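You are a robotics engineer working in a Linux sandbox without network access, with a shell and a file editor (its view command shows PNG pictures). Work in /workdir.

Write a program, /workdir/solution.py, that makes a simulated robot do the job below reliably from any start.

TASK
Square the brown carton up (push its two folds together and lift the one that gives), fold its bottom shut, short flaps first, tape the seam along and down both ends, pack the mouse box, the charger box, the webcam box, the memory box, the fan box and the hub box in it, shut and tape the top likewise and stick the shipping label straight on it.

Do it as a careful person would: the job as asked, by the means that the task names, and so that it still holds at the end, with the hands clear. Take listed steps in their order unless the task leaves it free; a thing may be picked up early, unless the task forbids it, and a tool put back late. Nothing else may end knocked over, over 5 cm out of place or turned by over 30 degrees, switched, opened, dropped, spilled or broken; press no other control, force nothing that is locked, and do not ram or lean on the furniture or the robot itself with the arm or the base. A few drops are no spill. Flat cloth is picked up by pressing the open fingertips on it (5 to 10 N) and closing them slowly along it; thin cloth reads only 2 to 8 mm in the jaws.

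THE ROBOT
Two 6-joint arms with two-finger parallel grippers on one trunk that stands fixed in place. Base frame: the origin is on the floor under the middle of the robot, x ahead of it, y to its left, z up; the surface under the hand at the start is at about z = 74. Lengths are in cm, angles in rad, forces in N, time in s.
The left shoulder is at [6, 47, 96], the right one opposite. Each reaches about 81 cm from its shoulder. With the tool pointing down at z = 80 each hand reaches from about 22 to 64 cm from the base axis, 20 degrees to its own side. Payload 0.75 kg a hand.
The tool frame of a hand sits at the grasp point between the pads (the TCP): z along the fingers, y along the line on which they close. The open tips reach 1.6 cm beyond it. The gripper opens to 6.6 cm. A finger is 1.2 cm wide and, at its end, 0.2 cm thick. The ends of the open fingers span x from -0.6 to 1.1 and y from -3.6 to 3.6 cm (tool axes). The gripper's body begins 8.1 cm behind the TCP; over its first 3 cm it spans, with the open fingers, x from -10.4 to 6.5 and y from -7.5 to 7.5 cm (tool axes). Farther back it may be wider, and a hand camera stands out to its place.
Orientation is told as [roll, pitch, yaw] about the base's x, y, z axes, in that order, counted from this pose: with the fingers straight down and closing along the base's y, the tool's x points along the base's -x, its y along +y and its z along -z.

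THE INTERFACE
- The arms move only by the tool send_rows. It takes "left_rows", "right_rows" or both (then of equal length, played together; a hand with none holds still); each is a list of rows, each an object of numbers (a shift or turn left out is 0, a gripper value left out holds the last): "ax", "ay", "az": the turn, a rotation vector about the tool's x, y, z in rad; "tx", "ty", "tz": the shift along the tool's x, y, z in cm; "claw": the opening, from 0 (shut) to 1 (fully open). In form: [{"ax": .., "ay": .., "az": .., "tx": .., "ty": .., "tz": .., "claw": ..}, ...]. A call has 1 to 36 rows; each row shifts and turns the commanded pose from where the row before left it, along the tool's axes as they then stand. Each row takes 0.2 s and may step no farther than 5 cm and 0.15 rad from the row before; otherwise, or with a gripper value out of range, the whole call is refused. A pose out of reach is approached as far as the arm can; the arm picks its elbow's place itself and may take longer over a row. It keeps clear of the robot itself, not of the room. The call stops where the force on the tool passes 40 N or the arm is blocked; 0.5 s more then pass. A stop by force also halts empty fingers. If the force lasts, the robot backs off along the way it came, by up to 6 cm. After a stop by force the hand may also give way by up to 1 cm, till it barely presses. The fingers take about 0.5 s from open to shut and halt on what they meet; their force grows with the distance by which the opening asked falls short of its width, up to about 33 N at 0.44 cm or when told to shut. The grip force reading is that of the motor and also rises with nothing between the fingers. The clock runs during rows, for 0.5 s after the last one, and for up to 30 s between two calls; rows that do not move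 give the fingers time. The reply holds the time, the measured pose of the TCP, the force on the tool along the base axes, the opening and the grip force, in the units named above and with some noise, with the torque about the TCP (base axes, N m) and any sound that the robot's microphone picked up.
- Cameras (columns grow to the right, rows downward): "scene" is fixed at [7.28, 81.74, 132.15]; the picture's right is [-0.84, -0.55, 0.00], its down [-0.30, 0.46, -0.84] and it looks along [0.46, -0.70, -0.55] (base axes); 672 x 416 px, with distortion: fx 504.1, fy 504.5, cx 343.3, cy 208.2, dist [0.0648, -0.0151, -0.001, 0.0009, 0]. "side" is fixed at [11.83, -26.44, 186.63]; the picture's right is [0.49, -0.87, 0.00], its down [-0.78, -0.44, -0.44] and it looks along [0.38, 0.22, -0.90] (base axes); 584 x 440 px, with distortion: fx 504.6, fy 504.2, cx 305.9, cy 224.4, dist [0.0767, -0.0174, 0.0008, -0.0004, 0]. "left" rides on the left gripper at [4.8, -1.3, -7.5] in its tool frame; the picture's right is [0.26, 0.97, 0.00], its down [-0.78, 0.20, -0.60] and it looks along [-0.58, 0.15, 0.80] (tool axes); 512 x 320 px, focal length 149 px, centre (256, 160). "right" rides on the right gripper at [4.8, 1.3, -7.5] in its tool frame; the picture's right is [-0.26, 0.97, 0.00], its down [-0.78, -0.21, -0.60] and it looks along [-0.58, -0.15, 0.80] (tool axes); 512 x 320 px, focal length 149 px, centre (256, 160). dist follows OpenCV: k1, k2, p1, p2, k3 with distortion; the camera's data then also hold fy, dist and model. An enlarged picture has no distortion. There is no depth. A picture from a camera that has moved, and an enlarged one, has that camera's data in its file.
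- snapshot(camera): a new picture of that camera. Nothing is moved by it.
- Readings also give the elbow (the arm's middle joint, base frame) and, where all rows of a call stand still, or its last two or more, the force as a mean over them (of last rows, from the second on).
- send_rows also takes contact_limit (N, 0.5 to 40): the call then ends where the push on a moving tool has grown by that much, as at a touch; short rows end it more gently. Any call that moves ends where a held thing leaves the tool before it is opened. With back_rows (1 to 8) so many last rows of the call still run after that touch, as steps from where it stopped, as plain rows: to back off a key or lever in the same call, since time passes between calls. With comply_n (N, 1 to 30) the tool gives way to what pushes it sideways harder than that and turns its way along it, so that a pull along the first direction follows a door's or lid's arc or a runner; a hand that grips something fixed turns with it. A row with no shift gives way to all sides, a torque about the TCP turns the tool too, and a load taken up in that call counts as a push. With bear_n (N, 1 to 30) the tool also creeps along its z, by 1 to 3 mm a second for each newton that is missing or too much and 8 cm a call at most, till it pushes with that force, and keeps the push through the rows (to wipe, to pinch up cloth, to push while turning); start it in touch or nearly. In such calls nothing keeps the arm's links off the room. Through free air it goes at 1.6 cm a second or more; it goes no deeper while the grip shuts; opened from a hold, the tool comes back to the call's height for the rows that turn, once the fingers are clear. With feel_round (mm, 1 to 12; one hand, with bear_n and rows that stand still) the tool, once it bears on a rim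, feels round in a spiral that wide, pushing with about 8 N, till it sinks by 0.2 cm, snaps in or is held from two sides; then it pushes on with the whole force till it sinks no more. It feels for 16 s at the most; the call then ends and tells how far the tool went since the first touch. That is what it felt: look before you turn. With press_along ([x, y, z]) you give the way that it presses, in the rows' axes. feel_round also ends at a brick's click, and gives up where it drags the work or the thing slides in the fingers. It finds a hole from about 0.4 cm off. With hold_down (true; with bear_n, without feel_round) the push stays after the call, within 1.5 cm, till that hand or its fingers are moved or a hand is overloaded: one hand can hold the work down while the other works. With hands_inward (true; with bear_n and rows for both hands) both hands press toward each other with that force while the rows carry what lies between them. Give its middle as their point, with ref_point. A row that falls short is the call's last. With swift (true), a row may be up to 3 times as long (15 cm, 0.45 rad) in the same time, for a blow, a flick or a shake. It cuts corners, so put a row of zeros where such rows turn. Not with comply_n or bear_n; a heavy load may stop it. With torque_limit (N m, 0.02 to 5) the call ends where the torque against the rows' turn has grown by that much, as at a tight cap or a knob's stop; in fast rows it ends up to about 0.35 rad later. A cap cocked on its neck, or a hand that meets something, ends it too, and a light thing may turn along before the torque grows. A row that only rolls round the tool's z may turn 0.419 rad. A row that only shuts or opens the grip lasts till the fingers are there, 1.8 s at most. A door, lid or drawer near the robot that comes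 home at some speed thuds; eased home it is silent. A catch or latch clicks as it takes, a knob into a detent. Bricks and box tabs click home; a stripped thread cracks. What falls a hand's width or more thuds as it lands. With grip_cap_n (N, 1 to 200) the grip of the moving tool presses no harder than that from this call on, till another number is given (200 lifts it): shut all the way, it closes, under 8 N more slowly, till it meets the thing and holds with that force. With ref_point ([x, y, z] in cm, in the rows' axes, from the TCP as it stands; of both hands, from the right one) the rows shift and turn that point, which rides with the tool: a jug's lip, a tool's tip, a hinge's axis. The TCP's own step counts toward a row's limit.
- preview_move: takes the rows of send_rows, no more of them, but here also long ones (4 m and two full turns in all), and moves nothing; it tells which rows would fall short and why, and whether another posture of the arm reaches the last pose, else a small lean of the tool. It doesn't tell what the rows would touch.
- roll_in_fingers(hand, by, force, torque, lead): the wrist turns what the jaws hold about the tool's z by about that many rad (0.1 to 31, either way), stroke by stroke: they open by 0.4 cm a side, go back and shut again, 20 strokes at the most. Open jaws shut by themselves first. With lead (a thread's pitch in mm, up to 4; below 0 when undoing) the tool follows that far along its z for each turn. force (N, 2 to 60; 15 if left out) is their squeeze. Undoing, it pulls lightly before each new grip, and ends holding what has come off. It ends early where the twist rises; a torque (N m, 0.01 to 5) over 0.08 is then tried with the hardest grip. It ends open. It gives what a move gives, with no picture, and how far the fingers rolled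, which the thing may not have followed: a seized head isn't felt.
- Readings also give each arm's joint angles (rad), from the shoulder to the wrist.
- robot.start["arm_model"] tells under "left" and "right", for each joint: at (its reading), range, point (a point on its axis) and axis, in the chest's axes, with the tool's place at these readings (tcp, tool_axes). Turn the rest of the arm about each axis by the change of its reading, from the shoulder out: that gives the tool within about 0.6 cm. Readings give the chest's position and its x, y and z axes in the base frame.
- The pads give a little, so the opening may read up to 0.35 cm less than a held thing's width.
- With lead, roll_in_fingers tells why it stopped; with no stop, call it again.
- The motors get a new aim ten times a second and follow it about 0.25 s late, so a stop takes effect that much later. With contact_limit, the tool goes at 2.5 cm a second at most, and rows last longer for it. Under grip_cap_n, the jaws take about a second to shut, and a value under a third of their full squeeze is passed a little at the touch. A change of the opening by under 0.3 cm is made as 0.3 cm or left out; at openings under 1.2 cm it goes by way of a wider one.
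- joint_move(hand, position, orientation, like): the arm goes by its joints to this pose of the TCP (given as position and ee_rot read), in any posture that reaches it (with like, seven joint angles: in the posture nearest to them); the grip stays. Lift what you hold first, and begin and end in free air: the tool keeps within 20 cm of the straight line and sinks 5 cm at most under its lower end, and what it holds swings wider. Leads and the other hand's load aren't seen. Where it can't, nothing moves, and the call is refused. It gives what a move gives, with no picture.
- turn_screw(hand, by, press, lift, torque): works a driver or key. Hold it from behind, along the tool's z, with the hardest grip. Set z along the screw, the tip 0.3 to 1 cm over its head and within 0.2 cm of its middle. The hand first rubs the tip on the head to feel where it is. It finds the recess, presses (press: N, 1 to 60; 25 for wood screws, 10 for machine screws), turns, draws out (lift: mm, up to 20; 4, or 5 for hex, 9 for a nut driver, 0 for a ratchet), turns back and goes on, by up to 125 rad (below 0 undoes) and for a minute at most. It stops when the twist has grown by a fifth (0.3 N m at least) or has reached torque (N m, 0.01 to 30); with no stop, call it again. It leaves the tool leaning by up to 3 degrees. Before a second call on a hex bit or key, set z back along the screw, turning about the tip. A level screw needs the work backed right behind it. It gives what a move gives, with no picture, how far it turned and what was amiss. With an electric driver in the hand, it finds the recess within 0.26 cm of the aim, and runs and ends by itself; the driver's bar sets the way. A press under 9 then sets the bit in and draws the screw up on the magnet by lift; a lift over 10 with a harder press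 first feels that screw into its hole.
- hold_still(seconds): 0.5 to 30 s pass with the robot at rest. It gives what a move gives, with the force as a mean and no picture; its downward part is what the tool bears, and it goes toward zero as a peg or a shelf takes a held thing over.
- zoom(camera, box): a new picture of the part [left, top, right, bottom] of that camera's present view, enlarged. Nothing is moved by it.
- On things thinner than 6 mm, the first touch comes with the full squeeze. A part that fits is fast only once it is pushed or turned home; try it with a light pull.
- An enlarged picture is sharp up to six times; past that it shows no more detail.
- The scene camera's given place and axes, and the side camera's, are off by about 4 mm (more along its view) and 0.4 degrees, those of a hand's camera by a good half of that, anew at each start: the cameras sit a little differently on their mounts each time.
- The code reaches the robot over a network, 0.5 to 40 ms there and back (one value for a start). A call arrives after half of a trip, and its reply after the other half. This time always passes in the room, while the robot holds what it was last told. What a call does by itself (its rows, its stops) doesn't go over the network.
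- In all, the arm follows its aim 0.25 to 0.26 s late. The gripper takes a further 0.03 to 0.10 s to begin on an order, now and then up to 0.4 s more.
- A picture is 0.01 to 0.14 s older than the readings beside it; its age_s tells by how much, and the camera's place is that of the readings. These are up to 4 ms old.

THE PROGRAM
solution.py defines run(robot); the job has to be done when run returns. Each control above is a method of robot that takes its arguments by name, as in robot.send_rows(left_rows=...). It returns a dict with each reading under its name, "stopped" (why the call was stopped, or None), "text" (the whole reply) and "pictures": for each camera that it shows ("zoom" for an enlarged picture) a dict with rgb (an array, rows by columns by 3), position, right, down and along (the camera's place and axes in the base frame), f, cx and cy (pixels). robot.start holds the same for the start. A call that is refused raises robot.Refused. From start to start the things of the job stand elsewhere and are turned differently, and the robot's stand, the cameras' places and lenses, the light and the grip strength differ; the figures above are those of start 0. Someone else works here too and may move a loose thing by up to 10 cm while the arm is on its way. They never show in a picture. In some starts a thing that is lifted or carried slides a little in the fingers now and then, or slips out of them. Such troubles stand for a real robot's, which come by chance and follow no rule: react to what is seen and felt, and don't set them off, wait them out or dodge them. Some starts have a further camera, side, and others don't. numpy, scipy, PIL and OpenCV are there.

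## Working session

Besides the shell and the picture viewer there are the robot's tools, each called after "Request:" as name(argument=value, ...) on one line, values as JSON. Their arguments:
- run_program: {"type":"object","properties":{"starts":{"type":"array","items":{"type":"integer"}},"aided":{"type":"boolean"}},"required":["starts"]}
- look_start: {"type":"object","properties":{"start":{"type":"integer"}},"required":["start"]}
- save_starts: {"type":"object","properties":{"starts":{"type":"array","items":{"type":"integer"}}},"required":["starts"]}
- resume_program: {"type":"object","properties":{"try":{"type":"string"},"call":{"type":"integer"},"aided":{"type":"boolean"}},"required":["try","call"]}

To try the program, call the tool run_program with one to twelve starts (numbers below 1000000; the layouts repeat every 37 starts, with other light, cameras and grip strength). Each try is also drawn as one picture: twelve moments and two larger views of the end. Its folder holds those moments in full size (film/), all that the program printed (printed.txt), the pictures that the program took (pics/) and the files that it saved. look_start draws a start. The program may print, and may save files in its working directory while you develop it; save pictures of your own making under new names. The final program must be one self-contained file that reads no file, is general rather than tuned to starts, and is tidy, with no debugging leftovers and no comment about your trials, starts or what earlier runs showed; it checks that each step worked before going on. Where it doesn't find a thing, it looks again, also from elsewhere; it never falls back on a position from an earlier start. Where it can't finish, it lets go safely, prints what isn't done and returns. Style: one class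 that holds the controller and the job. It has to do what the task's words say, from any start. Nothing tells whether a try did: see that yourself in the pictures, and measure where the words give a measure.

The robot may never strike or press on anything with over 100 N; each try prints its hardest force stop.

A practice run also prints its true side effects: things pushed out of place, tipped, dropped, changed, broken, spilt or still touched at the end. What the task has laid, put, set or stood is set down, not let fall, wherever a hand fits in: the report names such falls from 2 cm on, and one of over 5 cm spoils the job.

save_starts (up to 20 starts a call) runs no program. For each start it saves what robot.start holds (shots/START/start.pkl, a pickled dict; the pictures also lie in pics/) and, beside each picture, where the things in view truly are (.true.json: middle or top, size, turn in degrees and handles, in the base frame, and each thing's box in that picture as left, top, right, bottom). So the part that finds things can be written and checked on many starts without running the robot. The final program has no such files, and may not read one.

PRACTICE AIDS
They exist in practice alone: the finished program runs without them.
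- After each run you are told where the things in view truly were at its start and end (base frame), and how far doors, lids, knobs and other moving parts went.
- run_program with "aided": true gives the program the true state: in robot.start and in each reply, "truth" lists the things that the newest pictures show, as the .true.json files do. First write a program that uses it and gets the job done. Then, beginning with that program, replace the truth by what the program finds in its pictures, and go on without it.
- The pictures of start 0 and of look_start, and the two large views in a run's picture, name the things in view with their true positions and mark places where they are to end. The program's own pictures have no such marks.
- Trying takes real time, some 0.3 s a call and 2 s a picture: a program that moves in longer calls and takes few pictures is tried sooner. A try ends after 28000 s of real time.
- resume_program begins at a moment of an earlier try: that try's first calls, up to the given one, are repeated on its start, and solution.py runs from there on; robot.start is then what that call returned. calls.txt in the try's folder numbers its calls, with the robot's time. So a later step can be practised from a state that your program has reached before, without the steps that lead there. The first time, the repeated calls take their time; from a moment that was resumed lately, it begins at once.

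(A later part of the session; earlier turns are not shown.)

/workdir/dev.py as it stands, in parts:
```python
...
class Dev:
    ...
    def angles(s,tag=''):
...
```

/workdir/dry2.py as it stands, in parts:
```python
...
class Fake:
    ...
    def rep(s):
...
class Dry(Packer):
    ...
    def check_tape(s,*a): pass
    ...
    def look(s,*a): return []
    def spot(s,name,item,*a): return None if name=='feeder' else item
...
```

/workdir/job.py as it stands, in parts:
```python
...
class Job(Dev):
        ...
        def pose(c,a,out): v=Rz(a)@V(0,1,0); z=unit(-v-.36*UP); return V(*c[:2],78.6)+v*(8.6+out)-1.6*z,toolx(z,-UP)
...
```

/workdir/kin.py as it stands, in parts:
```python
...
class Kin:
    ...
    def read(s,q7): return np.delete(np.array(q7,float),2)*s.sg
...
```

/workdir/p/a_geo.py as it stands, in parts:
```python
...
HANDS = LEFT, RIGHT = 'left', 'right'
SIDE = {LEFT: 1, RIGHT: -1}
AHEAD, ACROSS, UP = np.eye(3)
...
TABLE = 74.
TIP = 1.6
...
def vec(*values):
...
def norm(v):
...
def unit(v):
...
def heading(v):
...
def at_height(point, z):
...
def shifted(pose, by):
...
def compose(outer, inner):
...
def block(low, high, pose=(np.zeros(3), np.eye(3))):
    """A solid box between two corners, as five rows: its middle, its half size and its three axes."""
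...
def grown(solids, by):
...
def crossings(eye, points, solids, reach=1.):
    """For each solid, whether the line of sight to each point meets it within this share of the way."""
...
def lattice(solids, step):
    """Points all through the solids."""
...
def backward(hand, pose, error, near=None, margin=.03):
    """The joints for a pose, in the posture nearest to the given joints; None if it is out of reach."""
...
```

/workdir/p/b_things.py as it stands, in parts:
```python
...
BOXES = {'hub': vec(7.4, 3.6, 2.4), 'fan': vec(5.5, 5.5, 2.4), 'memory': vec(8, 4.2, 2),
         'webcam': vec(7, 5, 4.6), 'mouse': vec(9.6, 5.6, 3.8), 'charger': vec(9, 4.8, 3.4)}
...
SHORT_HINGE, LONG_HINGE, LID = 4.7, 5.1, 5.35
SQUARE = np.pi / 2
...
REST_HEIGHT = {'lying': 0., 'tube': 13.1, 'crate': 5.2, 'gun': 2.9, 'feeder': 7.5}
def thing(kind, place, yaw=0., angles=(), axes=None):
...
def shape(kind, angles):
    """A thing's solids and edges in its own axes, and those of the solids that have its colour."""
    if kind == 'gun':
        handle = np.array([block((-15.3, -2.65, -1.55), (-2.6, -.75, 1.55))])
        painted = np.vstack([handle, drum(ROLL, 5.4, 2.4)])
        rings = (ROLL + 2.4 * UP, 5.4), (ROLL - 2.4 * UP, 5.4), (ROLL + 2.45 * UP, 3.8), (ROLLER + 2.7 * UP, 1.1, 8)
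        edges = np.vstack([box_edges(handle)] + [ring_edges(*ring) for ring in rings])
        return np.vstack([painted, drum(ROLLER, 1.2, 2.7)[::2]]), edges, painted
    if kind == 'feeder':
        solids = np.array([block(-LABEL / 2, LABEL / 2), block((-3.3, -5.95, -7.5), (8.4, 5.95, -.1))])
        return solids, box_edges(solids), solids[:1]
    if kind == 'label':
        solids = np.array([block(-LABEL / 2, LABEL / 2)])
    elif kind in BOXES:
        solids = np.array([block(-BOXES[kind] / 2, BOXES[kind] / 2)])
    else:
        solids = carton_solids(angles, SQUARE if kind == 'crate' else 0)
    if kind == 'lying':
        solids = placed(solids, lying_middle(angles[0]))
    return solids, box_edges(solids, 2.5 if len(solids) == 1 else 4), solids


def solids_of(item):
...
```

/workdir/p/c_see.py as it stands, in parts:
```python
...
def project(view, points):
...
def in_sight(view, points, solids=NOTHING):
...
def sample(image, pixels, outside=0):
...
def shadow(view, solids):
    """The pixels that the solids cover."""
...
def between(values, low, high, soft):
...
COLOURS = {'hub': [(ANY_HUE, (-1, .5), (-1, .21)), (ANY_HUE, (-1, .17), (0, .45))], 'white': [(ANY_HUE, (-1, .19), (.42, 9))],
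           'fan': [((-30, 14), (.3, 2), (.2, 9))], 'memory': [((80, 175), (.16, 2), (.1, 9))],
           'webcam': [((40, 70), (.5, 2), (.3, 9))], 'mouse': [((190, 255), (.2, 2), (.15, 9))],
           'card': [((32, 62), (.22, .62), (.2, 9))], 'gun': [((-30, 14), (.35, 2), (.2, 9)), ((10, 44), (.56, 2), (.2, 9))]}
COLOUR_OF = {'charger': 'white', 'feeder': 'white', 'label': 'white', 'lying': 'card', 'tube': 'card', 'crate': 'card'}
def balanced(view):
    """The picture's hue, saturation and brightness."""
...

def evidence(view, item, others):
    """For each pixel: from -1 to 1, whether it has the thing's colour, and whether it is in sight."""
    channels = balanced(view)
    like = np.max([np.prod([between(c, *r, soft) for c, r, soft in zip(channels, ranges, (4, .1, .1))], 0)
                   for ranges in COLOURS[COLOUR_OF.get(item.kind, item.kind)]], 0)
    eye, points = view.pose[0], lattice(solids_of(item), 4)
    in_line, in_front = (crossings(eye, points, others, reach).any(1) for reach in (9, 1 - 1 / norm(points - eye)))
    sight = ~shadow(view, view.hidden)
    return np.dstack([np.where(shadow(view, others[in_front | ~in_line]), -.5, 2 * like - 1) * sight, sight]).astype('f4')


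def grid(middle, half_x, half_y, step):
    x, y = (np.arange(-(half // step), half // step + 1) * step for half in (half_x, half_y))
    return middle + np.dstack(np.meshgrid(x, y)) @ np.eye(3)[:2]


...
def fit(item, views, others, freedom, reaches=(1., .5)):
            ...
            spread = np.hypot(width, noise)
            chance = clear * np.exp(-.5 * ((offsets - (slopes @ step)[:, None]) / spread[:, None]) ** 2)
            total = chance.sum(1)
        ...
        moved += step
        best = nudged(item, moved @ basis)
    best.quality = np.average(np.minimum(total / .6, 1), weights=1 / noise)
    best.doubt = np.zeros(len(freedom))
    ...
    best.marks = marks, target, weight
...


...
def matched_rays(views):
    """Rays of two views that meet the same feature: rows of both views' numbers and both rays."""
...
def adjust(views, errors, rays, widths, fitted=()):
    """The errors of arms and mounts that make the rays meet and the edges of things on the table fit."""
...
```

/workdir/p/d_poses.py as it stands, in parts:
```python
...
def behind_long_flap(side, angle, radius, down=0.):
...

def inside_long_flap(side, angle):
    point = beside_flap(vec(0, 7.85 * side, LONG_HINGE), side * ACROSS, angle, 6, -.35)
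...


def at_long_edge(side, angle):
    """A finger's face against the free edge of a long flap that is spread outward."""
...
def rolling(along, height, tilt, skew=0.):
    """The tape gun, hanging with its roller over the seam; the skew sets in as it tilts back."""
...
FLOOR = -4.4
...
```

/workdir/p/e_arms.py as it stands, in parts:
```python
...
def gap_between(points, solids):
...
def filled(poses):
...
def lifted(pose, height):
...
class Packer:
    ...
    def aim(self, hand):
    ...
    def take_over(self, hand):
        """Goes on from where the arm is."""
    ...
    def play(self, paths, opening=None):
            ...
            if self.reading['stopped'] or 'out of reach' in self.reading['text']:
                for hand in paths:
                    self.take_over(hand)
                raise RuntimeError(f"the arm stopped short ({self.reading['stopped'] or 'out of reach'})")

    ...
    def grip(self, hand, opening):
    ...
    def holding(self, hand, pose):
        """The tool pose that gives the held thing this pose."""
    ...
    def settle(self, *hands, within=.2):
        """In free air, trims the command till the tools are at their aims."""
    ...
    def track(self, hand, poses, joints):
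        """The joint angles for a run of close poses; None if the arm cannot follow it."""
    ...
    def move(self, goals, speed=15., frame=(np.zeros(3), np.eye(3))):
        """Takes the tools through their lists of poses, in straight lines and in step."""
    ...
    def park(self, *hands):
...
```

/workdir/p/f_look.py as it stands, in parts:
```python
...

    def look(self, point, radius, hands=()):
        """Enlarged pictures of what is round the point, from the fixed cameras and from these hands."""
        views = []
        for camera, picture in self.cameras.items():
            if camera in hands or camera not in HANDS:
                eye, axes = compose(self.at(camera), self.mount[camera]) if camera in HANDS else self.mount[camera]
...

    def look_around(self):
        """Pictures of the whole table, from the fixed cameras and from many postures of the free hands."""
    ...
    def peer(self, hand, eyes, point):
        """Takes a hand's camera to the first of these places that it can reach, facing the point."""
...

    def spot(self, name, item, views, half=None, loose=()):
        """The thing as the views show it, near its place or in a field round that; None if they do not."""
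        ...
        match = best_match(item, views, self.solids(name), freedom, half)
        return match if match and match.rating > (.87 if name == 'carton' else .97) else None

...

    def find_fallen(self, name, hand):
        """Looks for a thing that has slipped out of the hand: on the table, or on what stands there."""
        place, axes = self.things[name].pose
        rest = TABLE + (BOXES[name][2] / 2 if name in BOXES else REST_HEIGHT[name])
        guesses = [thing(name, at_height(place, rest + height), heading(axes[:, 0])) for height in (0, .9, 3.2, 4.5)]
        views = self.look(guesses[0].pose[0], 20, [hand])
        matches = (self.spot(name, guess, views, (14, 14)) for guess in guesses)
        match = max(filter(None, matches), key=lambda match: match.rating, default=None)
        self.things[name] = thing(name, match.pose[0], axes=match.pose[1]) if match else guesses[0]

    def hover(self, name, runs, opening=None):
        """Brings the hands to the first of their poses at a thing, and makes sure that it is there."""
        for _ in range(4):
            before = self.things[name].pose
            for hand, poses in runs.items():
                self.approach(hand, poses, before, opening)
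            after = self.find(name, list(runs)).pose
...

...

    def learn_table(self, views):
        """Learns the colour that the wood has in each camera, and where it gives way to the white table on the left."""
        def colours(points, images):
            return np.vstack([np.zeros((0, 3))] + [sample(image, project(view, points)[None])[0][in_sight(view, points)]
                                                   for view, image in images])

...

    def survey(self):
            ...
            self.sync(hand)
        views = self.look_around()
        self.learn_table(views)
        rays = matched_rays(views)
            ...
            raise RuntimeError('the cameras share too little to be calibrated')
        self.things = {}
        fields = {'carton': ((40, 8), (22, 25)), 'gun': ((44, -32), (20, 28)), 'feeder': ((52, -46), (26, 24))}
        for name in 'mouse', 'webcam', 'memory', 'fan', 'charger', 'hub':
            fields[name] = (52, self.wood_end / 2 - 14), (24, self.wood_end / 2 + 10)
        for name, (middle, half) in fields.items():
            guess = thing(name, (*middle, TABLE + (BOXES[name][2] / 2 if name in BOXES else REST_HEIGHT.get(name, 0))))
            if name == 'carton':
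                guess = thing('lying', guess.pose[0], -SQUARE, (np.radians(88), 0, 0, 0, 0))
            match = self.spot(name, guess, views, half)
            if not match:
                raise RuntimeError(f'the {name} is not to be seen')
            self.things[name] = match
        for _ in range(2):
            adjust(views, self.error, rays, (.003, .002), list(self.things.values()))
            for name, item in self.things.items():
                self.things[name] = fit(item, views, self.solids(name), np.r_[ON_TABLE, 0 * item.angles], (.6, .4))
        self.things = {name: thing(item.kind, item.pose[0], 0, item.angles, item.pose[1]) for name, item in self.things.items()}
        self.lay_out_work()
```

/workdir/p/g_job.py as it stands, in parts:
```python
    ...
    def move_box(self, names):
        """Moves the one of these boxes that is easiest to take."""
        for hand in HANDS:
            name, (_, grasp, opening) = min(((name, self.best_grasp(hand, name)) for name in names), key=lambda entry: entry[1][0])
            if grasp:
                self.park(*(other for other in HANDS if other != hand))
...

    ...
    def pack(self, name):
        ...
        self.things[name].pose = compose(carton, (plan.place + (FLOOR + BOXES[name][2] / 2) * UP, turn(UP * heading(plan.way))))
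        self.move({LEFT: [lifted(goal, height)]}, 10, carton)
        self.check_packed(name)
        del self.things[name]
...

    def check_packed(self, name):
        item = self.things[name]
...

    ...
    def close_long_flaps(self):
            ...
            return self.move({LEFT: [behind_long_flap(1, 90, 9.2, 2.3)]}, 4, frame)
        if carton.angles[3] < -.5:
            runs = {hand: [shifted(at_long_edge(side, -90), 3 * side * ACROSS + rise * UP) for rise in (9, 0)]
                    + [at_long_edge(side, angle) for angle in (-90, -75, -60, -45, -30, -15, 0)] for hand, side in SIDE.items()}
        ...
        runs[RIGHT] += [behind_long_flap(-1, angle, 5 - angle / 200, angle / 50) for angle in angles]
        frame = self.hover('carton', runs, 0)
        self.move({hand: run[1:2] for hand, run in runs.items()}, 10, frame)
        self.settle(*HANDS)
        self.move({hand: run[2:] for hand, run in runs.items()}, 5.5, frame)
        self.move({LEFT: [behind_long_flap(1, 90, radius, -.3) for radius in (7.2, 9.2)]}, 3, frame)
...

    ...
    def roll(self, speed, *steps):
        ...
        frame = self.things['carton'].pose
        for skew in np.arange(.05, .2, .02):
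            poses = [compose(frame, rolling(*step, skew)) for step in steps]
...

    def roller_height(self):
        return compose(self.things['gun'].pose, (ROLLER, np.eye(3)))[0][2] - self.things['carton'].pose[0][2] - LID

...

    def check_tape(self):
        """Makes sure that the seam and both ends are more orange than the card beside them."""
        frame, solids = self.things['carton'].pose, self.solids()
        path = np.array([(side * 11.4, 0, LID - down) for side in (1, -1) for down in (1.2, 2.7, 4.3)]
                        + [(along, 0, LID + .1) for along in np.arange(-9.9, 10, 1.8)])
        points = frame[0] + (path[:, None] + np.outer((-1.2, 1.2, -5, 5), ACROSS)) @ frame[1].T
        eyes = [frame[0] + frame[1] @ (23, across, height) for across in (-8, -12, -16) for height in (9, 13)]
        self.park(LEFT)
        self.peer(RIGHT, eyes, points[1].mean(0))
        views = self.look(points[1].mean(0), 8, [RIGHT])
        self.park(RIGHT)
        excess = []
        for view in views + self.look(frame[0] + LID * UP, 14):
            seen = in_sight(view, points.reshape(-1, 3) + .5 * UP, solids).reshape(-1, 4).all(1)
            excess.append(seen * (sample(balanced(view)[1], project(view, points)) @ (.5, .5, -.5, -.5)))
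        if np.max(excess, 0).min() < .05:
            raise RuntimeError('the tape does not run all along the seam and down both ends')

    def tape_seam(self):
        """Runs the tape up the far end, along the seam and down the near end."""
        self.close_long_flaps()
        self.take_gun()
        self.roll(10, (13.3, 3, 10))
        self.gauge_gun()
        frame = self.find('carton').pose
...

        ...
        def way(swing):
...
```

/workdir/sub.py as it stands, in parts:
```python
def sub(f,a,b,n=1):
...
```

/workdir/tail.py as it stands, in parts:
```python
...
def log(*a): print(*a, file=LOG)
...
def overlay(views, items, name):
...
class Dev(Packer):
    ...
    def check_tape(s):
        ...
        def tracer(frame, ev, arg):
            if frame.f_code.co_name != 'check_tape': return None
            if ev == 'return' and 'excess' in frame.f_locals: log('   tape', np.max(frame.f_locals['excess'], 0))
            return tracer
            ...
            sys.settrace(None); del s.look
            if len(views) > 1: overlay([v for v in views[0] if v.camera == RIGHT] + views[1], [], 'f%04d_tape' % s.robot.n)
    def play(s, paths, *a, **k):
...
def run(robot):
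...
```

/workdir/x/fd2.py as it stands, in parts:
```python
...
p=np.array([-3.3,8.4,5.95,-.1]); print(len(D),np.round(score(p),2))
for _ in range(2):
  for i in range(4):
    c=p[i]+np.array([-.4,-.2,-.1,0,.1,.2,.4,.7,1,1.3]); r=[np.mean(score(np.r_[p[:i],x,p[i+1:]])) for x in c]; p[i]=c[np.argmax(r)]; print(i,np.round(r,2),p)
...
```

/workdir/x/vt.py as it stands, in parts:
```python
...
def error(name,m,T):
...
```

```bash
cd /workdir
cat > /tmp/ed.py <<'E'
from sub import *
sub('e','''                for hand in paths:
                    self.take_over(hand)
                raise RuntimeError(f"the arm''','''                for hand in HANDS:
                    self.take_over(hand)
                raise RuntimeError(f"the arm''')
sub('b','block((-3.3, -5.95, -7.5), (8.4, 5.95, -.1))','block((-2.4, -5.95, -7.5), (8.4, 5.95, -.2))')
rep('c','def evidence(','def grid(','''def likeness(channels, colour):
    return np.max([np.prod([between(c, *r, soft) for c, r, soft in zip(channels, ranges, (4, .1, .1))], 0)
                   for ranges in COLOURS[colour]], 0).astype('f4')


def evidence(view, item, others):
    """For each pixel: from -1 to 1, whether it has the thing's colour, and whether it is in sight."""
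    channels, sight = balanced(view), ~shadow(view, view.hidden)
    eye, points = view.pose[0], lattice(solids_of(item), 4)
    like = likeness(channels, COLOUR_OF.get(item.kind, item.kind)) * sight
    if item.kind in BOXES:
        sticker = np.ones((int(2.6 * view.focal / norm(item.pose[0] - eye)) + 1,) * 2, 'u1')
        like = np.maximum(like, np.minimum(likeness(channels, 'white'), cv2.morphologyEx(like, cv2.MORPH_CLOSE, sticker)))
    in_line, in_front = (crossings(eye, points, others, reach).any(1) for reach in (9, 1 - 1 / norm(points - eye)))
    return np.dstack([np.where(shadow(view, others[in_front | ~in_line]), -.5, 2 * like - 1) * sight, sight]).astype('f4')


''')
sub('c','best.quality = np.average(np.minimum(total / .6, 1), weights=1 / noise)','best.quality = np.sum(np.minimum(total / .6, 1) / noise) / max(np.sum(1 / noise), 70)')
sub('f','''    def spot(self, name, item, views, half=None, loose=()):''','''    def spot(self, name, item, views, half=None, loose=(), slack=0.):''')
sub('f',"match.rating > (.87 if name == 'carton' else .97) else None","match.rating + slack > (.87 if name == 'carton' else .97) else None")
rep('f','    def find_fallen(','    def hover(','''    def find_fallen(self, name, hand):
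        """Looks for a thing that has slipped out of the hand: on the table, or on or in the carton."""
        place, axes = self.things[name].pose
        rest = TABLE + (BOXES[name][2] / 2 if name in BOXES else REST_HEIGHT[name])
        guesses = [thing(name, at_height(place, rest + height), heading(axes[:, 0])) for height in (0, .9, 3.2, 4.5)]
        self.things[name], carton = guesses[0], solids_of(self.things['carton'])
        views = [view for view in self.look(guesses[0].pose[0], 20, [hand]) if view.camera == hand]
        self.park(hand)
        views += self.look(guesses[0].pose[0], 20)
        matches = [match for match in (self.spot(name, guess, views, (14, 14)) for guess in guesses) if match
                   and (match.pose[0][2] < rest + .5) == (gap_between(at_height(match.pose[0], TABLE + .4)[None], carton) > .5)]
        if matches:
            place, axes = max(matches, key=lambda match: match.rating).pose
            self.things[name] = thing(name, place, axes=axes)

''')
sub('f','''    def learn_table(self, views):''','''    def learn_table(self, views, solids):''')
sub('f','''[sample(image, project(view, points)[None])[0][in_sight(view, points)]
                                                   for view, image in images])''','''[sample(image, project(view, points)[None])[0][in_sight(view, points, solids)]
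                                                   for view, image in images])''')
rep('f','        views = self.look_around()\n        self.learn_table(views)','        for _ in range(2):\n            adjust','''        self.things = {}
        views = self.look_around()
        rays = matched_rays(views)
        if adjust(views, self.error, rays, (.08, .04, .02, .01, .005, .003)) < 100:
            raise RuntimeError('the cameras share too little to be calibrated')

        def locate(name, guess, half):
            match = self.spot(name, guess, views, half, slack=.2)
            if not match:
                raise RuntimeError(f'the {name} is not to be seen')
            self.things[name] = match

        flat = thing('lying', (40, 8, TABLE), -SQUARE, (np.radians(88), 0, 0, 0, 0))
        self.learn_table(views, grown(solids_of(flat), 4))
        locate('carton', flat, (22, 25))
        self.learn_table(views, grown(self.solids(), 1))
        locate('gun', thing('gun', (44, -32, TABLE + REST_HEIGHT['gun'])), (20, 28))
        locate('feeder', thing('feeder', (52, -46, TABLE + REST_HEIGHT['feeder'])), (26, 24))
        for name in 'mouse', 'webcam', 'memory', 'fan', 'charger', 'hub':
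            locate(name, thing(name, (52, self.wood_end / 2 - 14, TABLE + BOXES[name][2] / 2)), (24, self.wood_end / 2 + 10))
''')
sub('d','''def inside_long_flap(''','''def folding_long_flap(side, angle):
    """Both hands need the same long lever, or the carton slides off; at the end the right one makes way."""
    radius, down = (np.interp(angle, (45, 90), ends) for ends in (((6.4, 6), (0, .75)) if side > 0 else ((6.7, 4.55), (0, 1.8))))
    return behind_long_flap(side, angle, radius, down)


def inside_long_flap(''')
rep('g','        if carton.angles[3] < -.5:\n            runs','        frame = self.hover(\'carton\', runs, 0)\n        self.move({hand: run[1:2] for hand, run in runs.items()}, 10','''        runs = {}
        for (hand, side), angle in zip(SIDE.items(), np.degrees(carton.angles[3:])):
            if carton.angles[3:].max() < -.5:
                angle, runs[hand] = 0, [shifted(at_long_edge(side, -90), 3 * side * ACROSS + rise * UP) for rise in (9, 0)]
                runs[hand] += [at_long_edge(side, angle) for angle in range(-90, 1, 15)]
            else:
                runs[hand] = [shifted(folding_long_flap(side, angle), vec(0, out * side, rise)) for out, rise in ((4, 8), (1.5, .5))]
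            runs[hand] += [folding_long_flap(side, min(90, angle + more)) for more in (5, 15, 30, 45, 60, 75)] + [folding_long_flap(side, 90)]
''')
sub('g',"self.move({hand: run[2:] for hand, run in runs.items()}, 5.5, frame)","self.move({hand: run[2:] for hand, run in runs.items()}, 4.5, frame)")
rep('g','        for skew in np.arange(.05, .2, .02):','    def roller_height','''        for skew in np.arange(.05, .5, .02):
            tools = [self.holding(RIGHT, compose(frame, rolling(*step, skew))) for step in steps]
            to_spare = skew > .18 or backward(RIGHT, tools[-1], self.error[RIGHT], margin=.13) is not None
            if to_spare and self.track(RIGHT, filled([self.aim(RIGHT)] + tools)[1:], self.arm[RIGHT].wish):
                break
        self.move({RIGHT: tools}, speed)

''')
rep('g','    def check_tape(self):','    def tape_seam(','''    def check_tape(self):
        """Makes sure that the seam and both ends are more orange than the card beside them."""
        frame, solids = self.things['carton'].pose, self.solids()
        path = [((side * 11.4, 0, LID - down), side * AHEAD) for side in (1, -1) for down in (1.2, 2.7, 4.3)]
        path += [((along, 0, LID + .1), UP) for along in np.arange(-9.9, 10, 1.8)]
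        middles, normals = np.transpose(path, (1, 0, 2)) @ frame[1].T
        points = frame[0] + middles[:, None] + np.outer((-1.2, 1.2, -5, 5), frame[1][:, 1])
        self.park(LEFT)
        views = []
        for side, point in (1, points[1].mean(0)), (-1, points[4].mean(0)):
            eyes = [frame[0] + frame[1] @ (23 * side, across, height) for across in (-8, -12, -16) for height in (9, 13, 17)]
            self.peer(RIGHT, eyes, point)
            views += self.look(point, 8, [RIGHT], fixed=False)
        self.park(RIGHT)
        excess = np.full(len(path), -9.)
        for view in views + self.look(frame[0] + LID * UP, 14):
            seen = in_sight(view, (points + .3 * normals[:, None]).reshape(-1, 3), solids).reshape(-1, 4)
            seen &= (unit(view.pose[0] - points) * normals[:, None]).sum(2) > .2
            saturation = np.ma.array(sample(balanced(view)[1], project(view, points)), mask=~seen)
            excess = np.maximum(excess, (saturation[:, :2].mean(1) - saturation[:, 2:].mean(1)).filled(-9))
        if excess[excess > -9].min(initial=1) < .05 or min(excess[1:3].max(), excess[4:6].max()) < .05:
            raise RuntimeError('the tape does not run all along the seam and down both ends')

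''')
sub('f','''    def look(self, point, radius, hands=()):
        """Enlarged pictures of what is round the point, from the fixed cameras and from these hands."""''','''    def look(self, point, radius, hands=(), fixed=True):
        """Enlarged pictures of what is round the point, from these hands and from the fixed cameras."""''')
sub('f','if camera in hands or camera not in HANDS:','if camera in hands or fixed and camera not in HANDS:')
sub('f','views = [view for view in self.look(guesses[0].pose[0], 20, [hand]) if view.camera == hand]','views = self.look(guesses[0].pose[0], 20, [hand], fixed=False)')
sub('g','''        self.move({LEFT: [lifted(goal, height)]}, 10, carton)
        self.check_packed(name)''','''        if name == 'webcam':
            self.nudge_to_wall(goal, carton)
        self.move({LEFT: [lifted(goal, height)]}, 10, carton)
        self.check_packed(name)''')
sub('g','''    def check_packed(self, name):''','''    def nudge_to_wall(self, let_go, carton):
        """Pushes the box that was just let go up to the left wall, which leaves room for a long one beside it."""
        along = (let_go[0] + TIP * let_go[1][:, 2])[0]
        over, beside, pushed = ((vec(along, across, FLOOR + height) - TIP * let_go[1][:, 2], let_go[1])
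                                for across, height in ((.6, 7), (.6, 3.4), (3.1, 3.4)))
        self.move({LEFT: [shifted(let_go, 4 * UP), over]}, 10, carton)
        self.grip(LEFT, 0)
        self.settle(LEFT)
        self.move({LEFT: [beside, pushed, shifted(pushed, -ACROSS), over]}, 4, carton)

    def check_packed(self, name):''')
t=open('/workdir/tail.py').read()
t=t.replace("log('   tape', np.max(frame.f_locals['excess'], 0))","log('   tape', frame.f_locals['excess'])").replace("overlay([v for v in views[0] if v.camera == RIGHT] + views[1], [], ","overlay(sum(views, []), [], ")
open('/workdir/tail.py','w').write(t)
E
python3 /tmp/ed.py && ./build && grep -n "SIDE =" p/a_geo.py; cat dry2.py | head -70; (time ./px vt '088*' hub) 2>&1 | tail -40
```

```text
16:SIDE = {LEFT: 1, RIGHT: -1}
"""ideal robot, known things: reach and clearance of the whole job. python3 dry2.py [layouts]"""
import glob,pickle,sys,time,traceback
exec(''.join(open(f).read() for f in sorted(glob.glob('/workdir/p/[a-z]_*.py'))))
np.set_printoptions(precision=2,suppress=True,linewidth=170)
LAY=pickle.load(open('st/layouts.pkl','rb'))
class Fake:
    class Refused(Exception): pass
    def __init__(s,n): s.start=pickle.load(open(f'/workdir/shots/{n}/start.pkl','rb')); s.n=0; s.rows=0; s.w={h:6.6 for h in HANDS}
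    def rep(s):
        s.n+=1; r=dict(s.start)
        for h in HANDS: r[h+'_joint angles']=np.insert(s.p.arm[h].wish*MIRROR[h],2,0); r[h+'_width']=s.w[h]
        return r
    def send_rows(s,**kw):
        for h in HANDS:
            rows=kw.get(h+'_rows')
            if rows and 'claw' in rows[0]:
                s.w[h]=rows[0]['claw']*6.6
                if s.w[h]==0:
                    f=sys._getframe(4); n=f.f_code.co_name
                    if n=='take_box': L=f.f_locals; s.w[h]=BOXES[L['name']][np.abs(L['grasp'][1][:2,1]).argmax()]-.1
                    if n=='pinch': s.w[h]=.23
                    if n=='grip_gun': s.w[h]=2.1
        s.rows+=len(rows or kw['left_rows']); return s.rep()
    def __getattr__(s,k): return lambda **kw: s.rep()
class Dry(Packer):
    def survey(s): s.park(*HANDS); s.things=s.lay; s.wood_end=62; s.lay_out_work()
    def find(s,name,*a): s.robot.n+=2; return s.things[name]
    def gauge(s,*a): pass
    def check_packed(s,*a): pass
    def check_tape(s,*a): pass
    def feel_roller(s): pass
    def tape_end(s,side,tilt,torque):
        s.roll(6,(13.3*side,-3.3-.8*side,tilt)); free=s.aim(RIGHT); tw=lambda r:compose(shifted(free,r*UP-1.9*side*AHEAD),(0*UP,turn(UP*side*.5)))
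        pose=s.things['gun'].pose; s.move({RIGHT:[tw(r) for r in ((0,-.5,3) if side>0 else (0,1.5,-2.3))]+[shifted(free,(4.5 if side>0 else 1.2)*UP)]})
    def attempt(s,*a):
        for f in a: f()
        return True
    def look(s,*a): return []
    def spot(s,name,item,*a): return None if name=='feeder' else item
    def play(s,paths,opening=None):
        f=sys._getframe(1)
        while f.f_code.co_name in('move','move_gun','roll','settle','grip','release','travel','approach','park','hover','close_in','carry_tube','pass_straight_wrist','<listcomp>'): f=f.f_back
        where=f.f_code.co_name
        for i in range(0,max(map(len,paths.values())),2):
            Q={h:paths[h][i] if h in paths else s.arm[h].wish for h in HANDS}
            for h in paths:
                a=s.arm[h]; pose,el,wr,_=forward(h,Q[h]); w=s.width(h); o=RIGHT if h==LEFT else LEFT
                P=hand_points(pose,w); body=P[len(P)-len(BODY_POINTS):]
                G={n:gap_between(P,solids_of(t)) for n,t in s.things.items() if n!=a.held and n!='carton' and not(where=='take_box' and n==f.f_locals['name']) and not(n=='gun' and 'gun' in where) and not(n=='feeder' and 'label' in where) and not (n in BOXES and n==f.f_locals.get('name'))}
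                G['table']=body[:,2].min()-74; G['plat']=min(gap_between(P,PLATFORM),gap_between(np.linspace(el,wr,7),PLATFORM[:1])-4); G['arm']=gap_between(P,arm_solids(o,Q[o],NO_ERROR,s.width(o)))
                if a.held=='gun':
                    gp=lattice(placed(shape('gun',())[0],compose(pose,a.grasp)),3); G['gun-feeder']=gap_between(gp,solids_of(s.things['feeder'])); G['gun-arm']=gap_between(gp,arm_solids(o,Q[o],NO_ERROR,0))
                    if where not in('tape_seam','tape_end'): G['gun-carton']=gap_between(np.vstack([gp,P]),solids_of(s.things['carton']))
                    G['torque']=132-1.53*norm((wr-SHOULDER[h])[:2])-.85*norm((pose[0]-SHOULDER[h])[:2])+1
                if where in('pack','take_box','set_box_down','peel_label','take_gun','grip_gun'): G['carton']=gap_between(body,solids_of(s.things['carton']))
                G['q5']=abs(Q[h][4])*5 if sys._getframe(1).f_code.co_name=='move' else 9
                for k,g in G.items():
                    key=(where,h[0],k)
                    if g<min(.5,s.worst.get(key,(9,))[0]): s.worst[key]=g,f.f_lineno
        super().play(paths,opening)
for n in [int(a) for a in sys.argv[1:]] or range(37):
    r=Fake(n); p=r.p=Dry(r); p.lay=LAY[n]; p.worst={}; t=time.time()
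    g=p.lay['gun']; k=0
    try: p.work(); end='ok'
    except Exception as e: end='FAIL %s @ %s'%(e,[f'{x.name}:{x.line[:50]}' for x in traceback.extract_tb(e.__traceback__)[2:4]] if not isinstance(e,RuntimeError) else [f'{x.name}:{x.lineno}' for x in traceback.extract_tb(e.__traceback__)[2:]])
    print(n,end,'y0 %.0f'%p.flat_place[0][1],'calls',r.n,'rows',r.rows,'%.0fs'%(time.time()-t),' '.join('%s/%s/%s:%.1f@%d'%(*k,*v) for k,v in p.worst.items()),flush=True)
088_start10/f0404_hub good q1.00 c0.30 [ 0.3 -0.7  0. ] 
088_start22/f0443_hub BAD q0.98 c0.33 [ 0.3 -4.4  0. ] 
088_start22/f0447_hub good q0.99 c0.28 [0.1 0.1 0. ] 
088_start22/f0456_hub BAD q1.00 c0.26 [19.6 27.5  0. ] (14, 14)
088_start22/f0467_hub BAD q0.38 c0.04 [19.6 35.3  0. ] 
088_start22/f0470_hub BAD q0.64 c0.37 [ 2.3 -0.7  0. ] (13, 13)
088_start22/f0513_hub BAD q0.56 c0.24 [48.6  7.   0. ] (35, 60)
088_start22/f0526_hub BAD q0.55 c0.21 [21.3 27.8  0. ] 
088_start22/f0529_hub BAD q0.66 c0.37 [ 2.3 -0.4  0. ] (13, 13)
088_start22/f0572_hub BAD q0.56 c0.25 [48.7  6.9  0. ] (35, 60)
088_start22/f0585_hub BAD q0.57 c0.25 [21.  27.7  0. ] 
088_start22/f0588_hub BAD q0.66 c0.37 [ 2.3 -0.5  0. ] (13, 13)
088_start22/f0631_hub BAD q0.57 c0.18 [41.2  7.1  0. ] (35, 60)
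35 good 24.0 11s

real	0m11.629s
user	0m10.279s
sys	0m0.555s
```

```bash
cd /workdir && ls && wc -l p/* && cat build
```

```text
__pycache__
an1.py
an1b.py
an2.py
an3.py
an4.py
an5.py
build
cal.py
cal2.py
cal3.py
camerr.py
des2.py
design.py
dev.py
dry.py
dry2.py
dryall
gg.py
grasp.py
job.py
kin.py
lay.py
lays.py
lg
lib0.py
ln
log.txt
m.py
mkx.py
mont.py
off.py
ortho.py
p
pics
px
reach.py
runs
s_flap.py
s_tape.py
s_turn.py
shots
sl
sm
solution.py
st
start0
sub.py
t1.py
t2.py
t_cal.py
t_col.py
t_sur.py
t_tab.py
tail.py
tl
tm
tr.py
tr2.py
v
x
   248 p/a_geo.py
    75 p/b_things.py
   324 p/c_see.py
   153 p/d_poses.py
   278 p/e_arms.py
   165 p/f_look.py
   754 p/g_job.py
  1997 total
#!/usr/bin/env python3
"""./build [final] [run=069_start4 from=3] [to=5] [keep=1] [stop=N] [pre=code]"""
import sys,glob,pickle,re
src=''.join(open(f).read().rstrip('\n')+'\n\n\n' for f in sorted(glob.glob('/workdir/p/[a-z]_*.py')))
src=re.sub(r'\n\n\n(    # -----)',r'\n\n\1',src).rstrip('\n')+'\n'
O={}
for a in sys.argv[1:]:
    k,_,v=a.partition('='); O[k]=int(v) if v.isdigit() else v
if 'final' not in O:
    if 'run' in O:
        O['state']='/workdir/runs/%s/s%d.pkl'%(O['run'],O['from']); print('resume',O['run'],'call',pickle.load(open(O['state'],'rb'))[1])
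    if 'tries' in O: src=re.sub(r'RETRIES = \d+','RETRIES = %d'%O['tries'],src)
    src+=open('/workdir/tail.py').read()+'OPT = %r\n'%O
compile(src,'solution.py','exec'); open('/workdir/solution.py','w').write(src)
```

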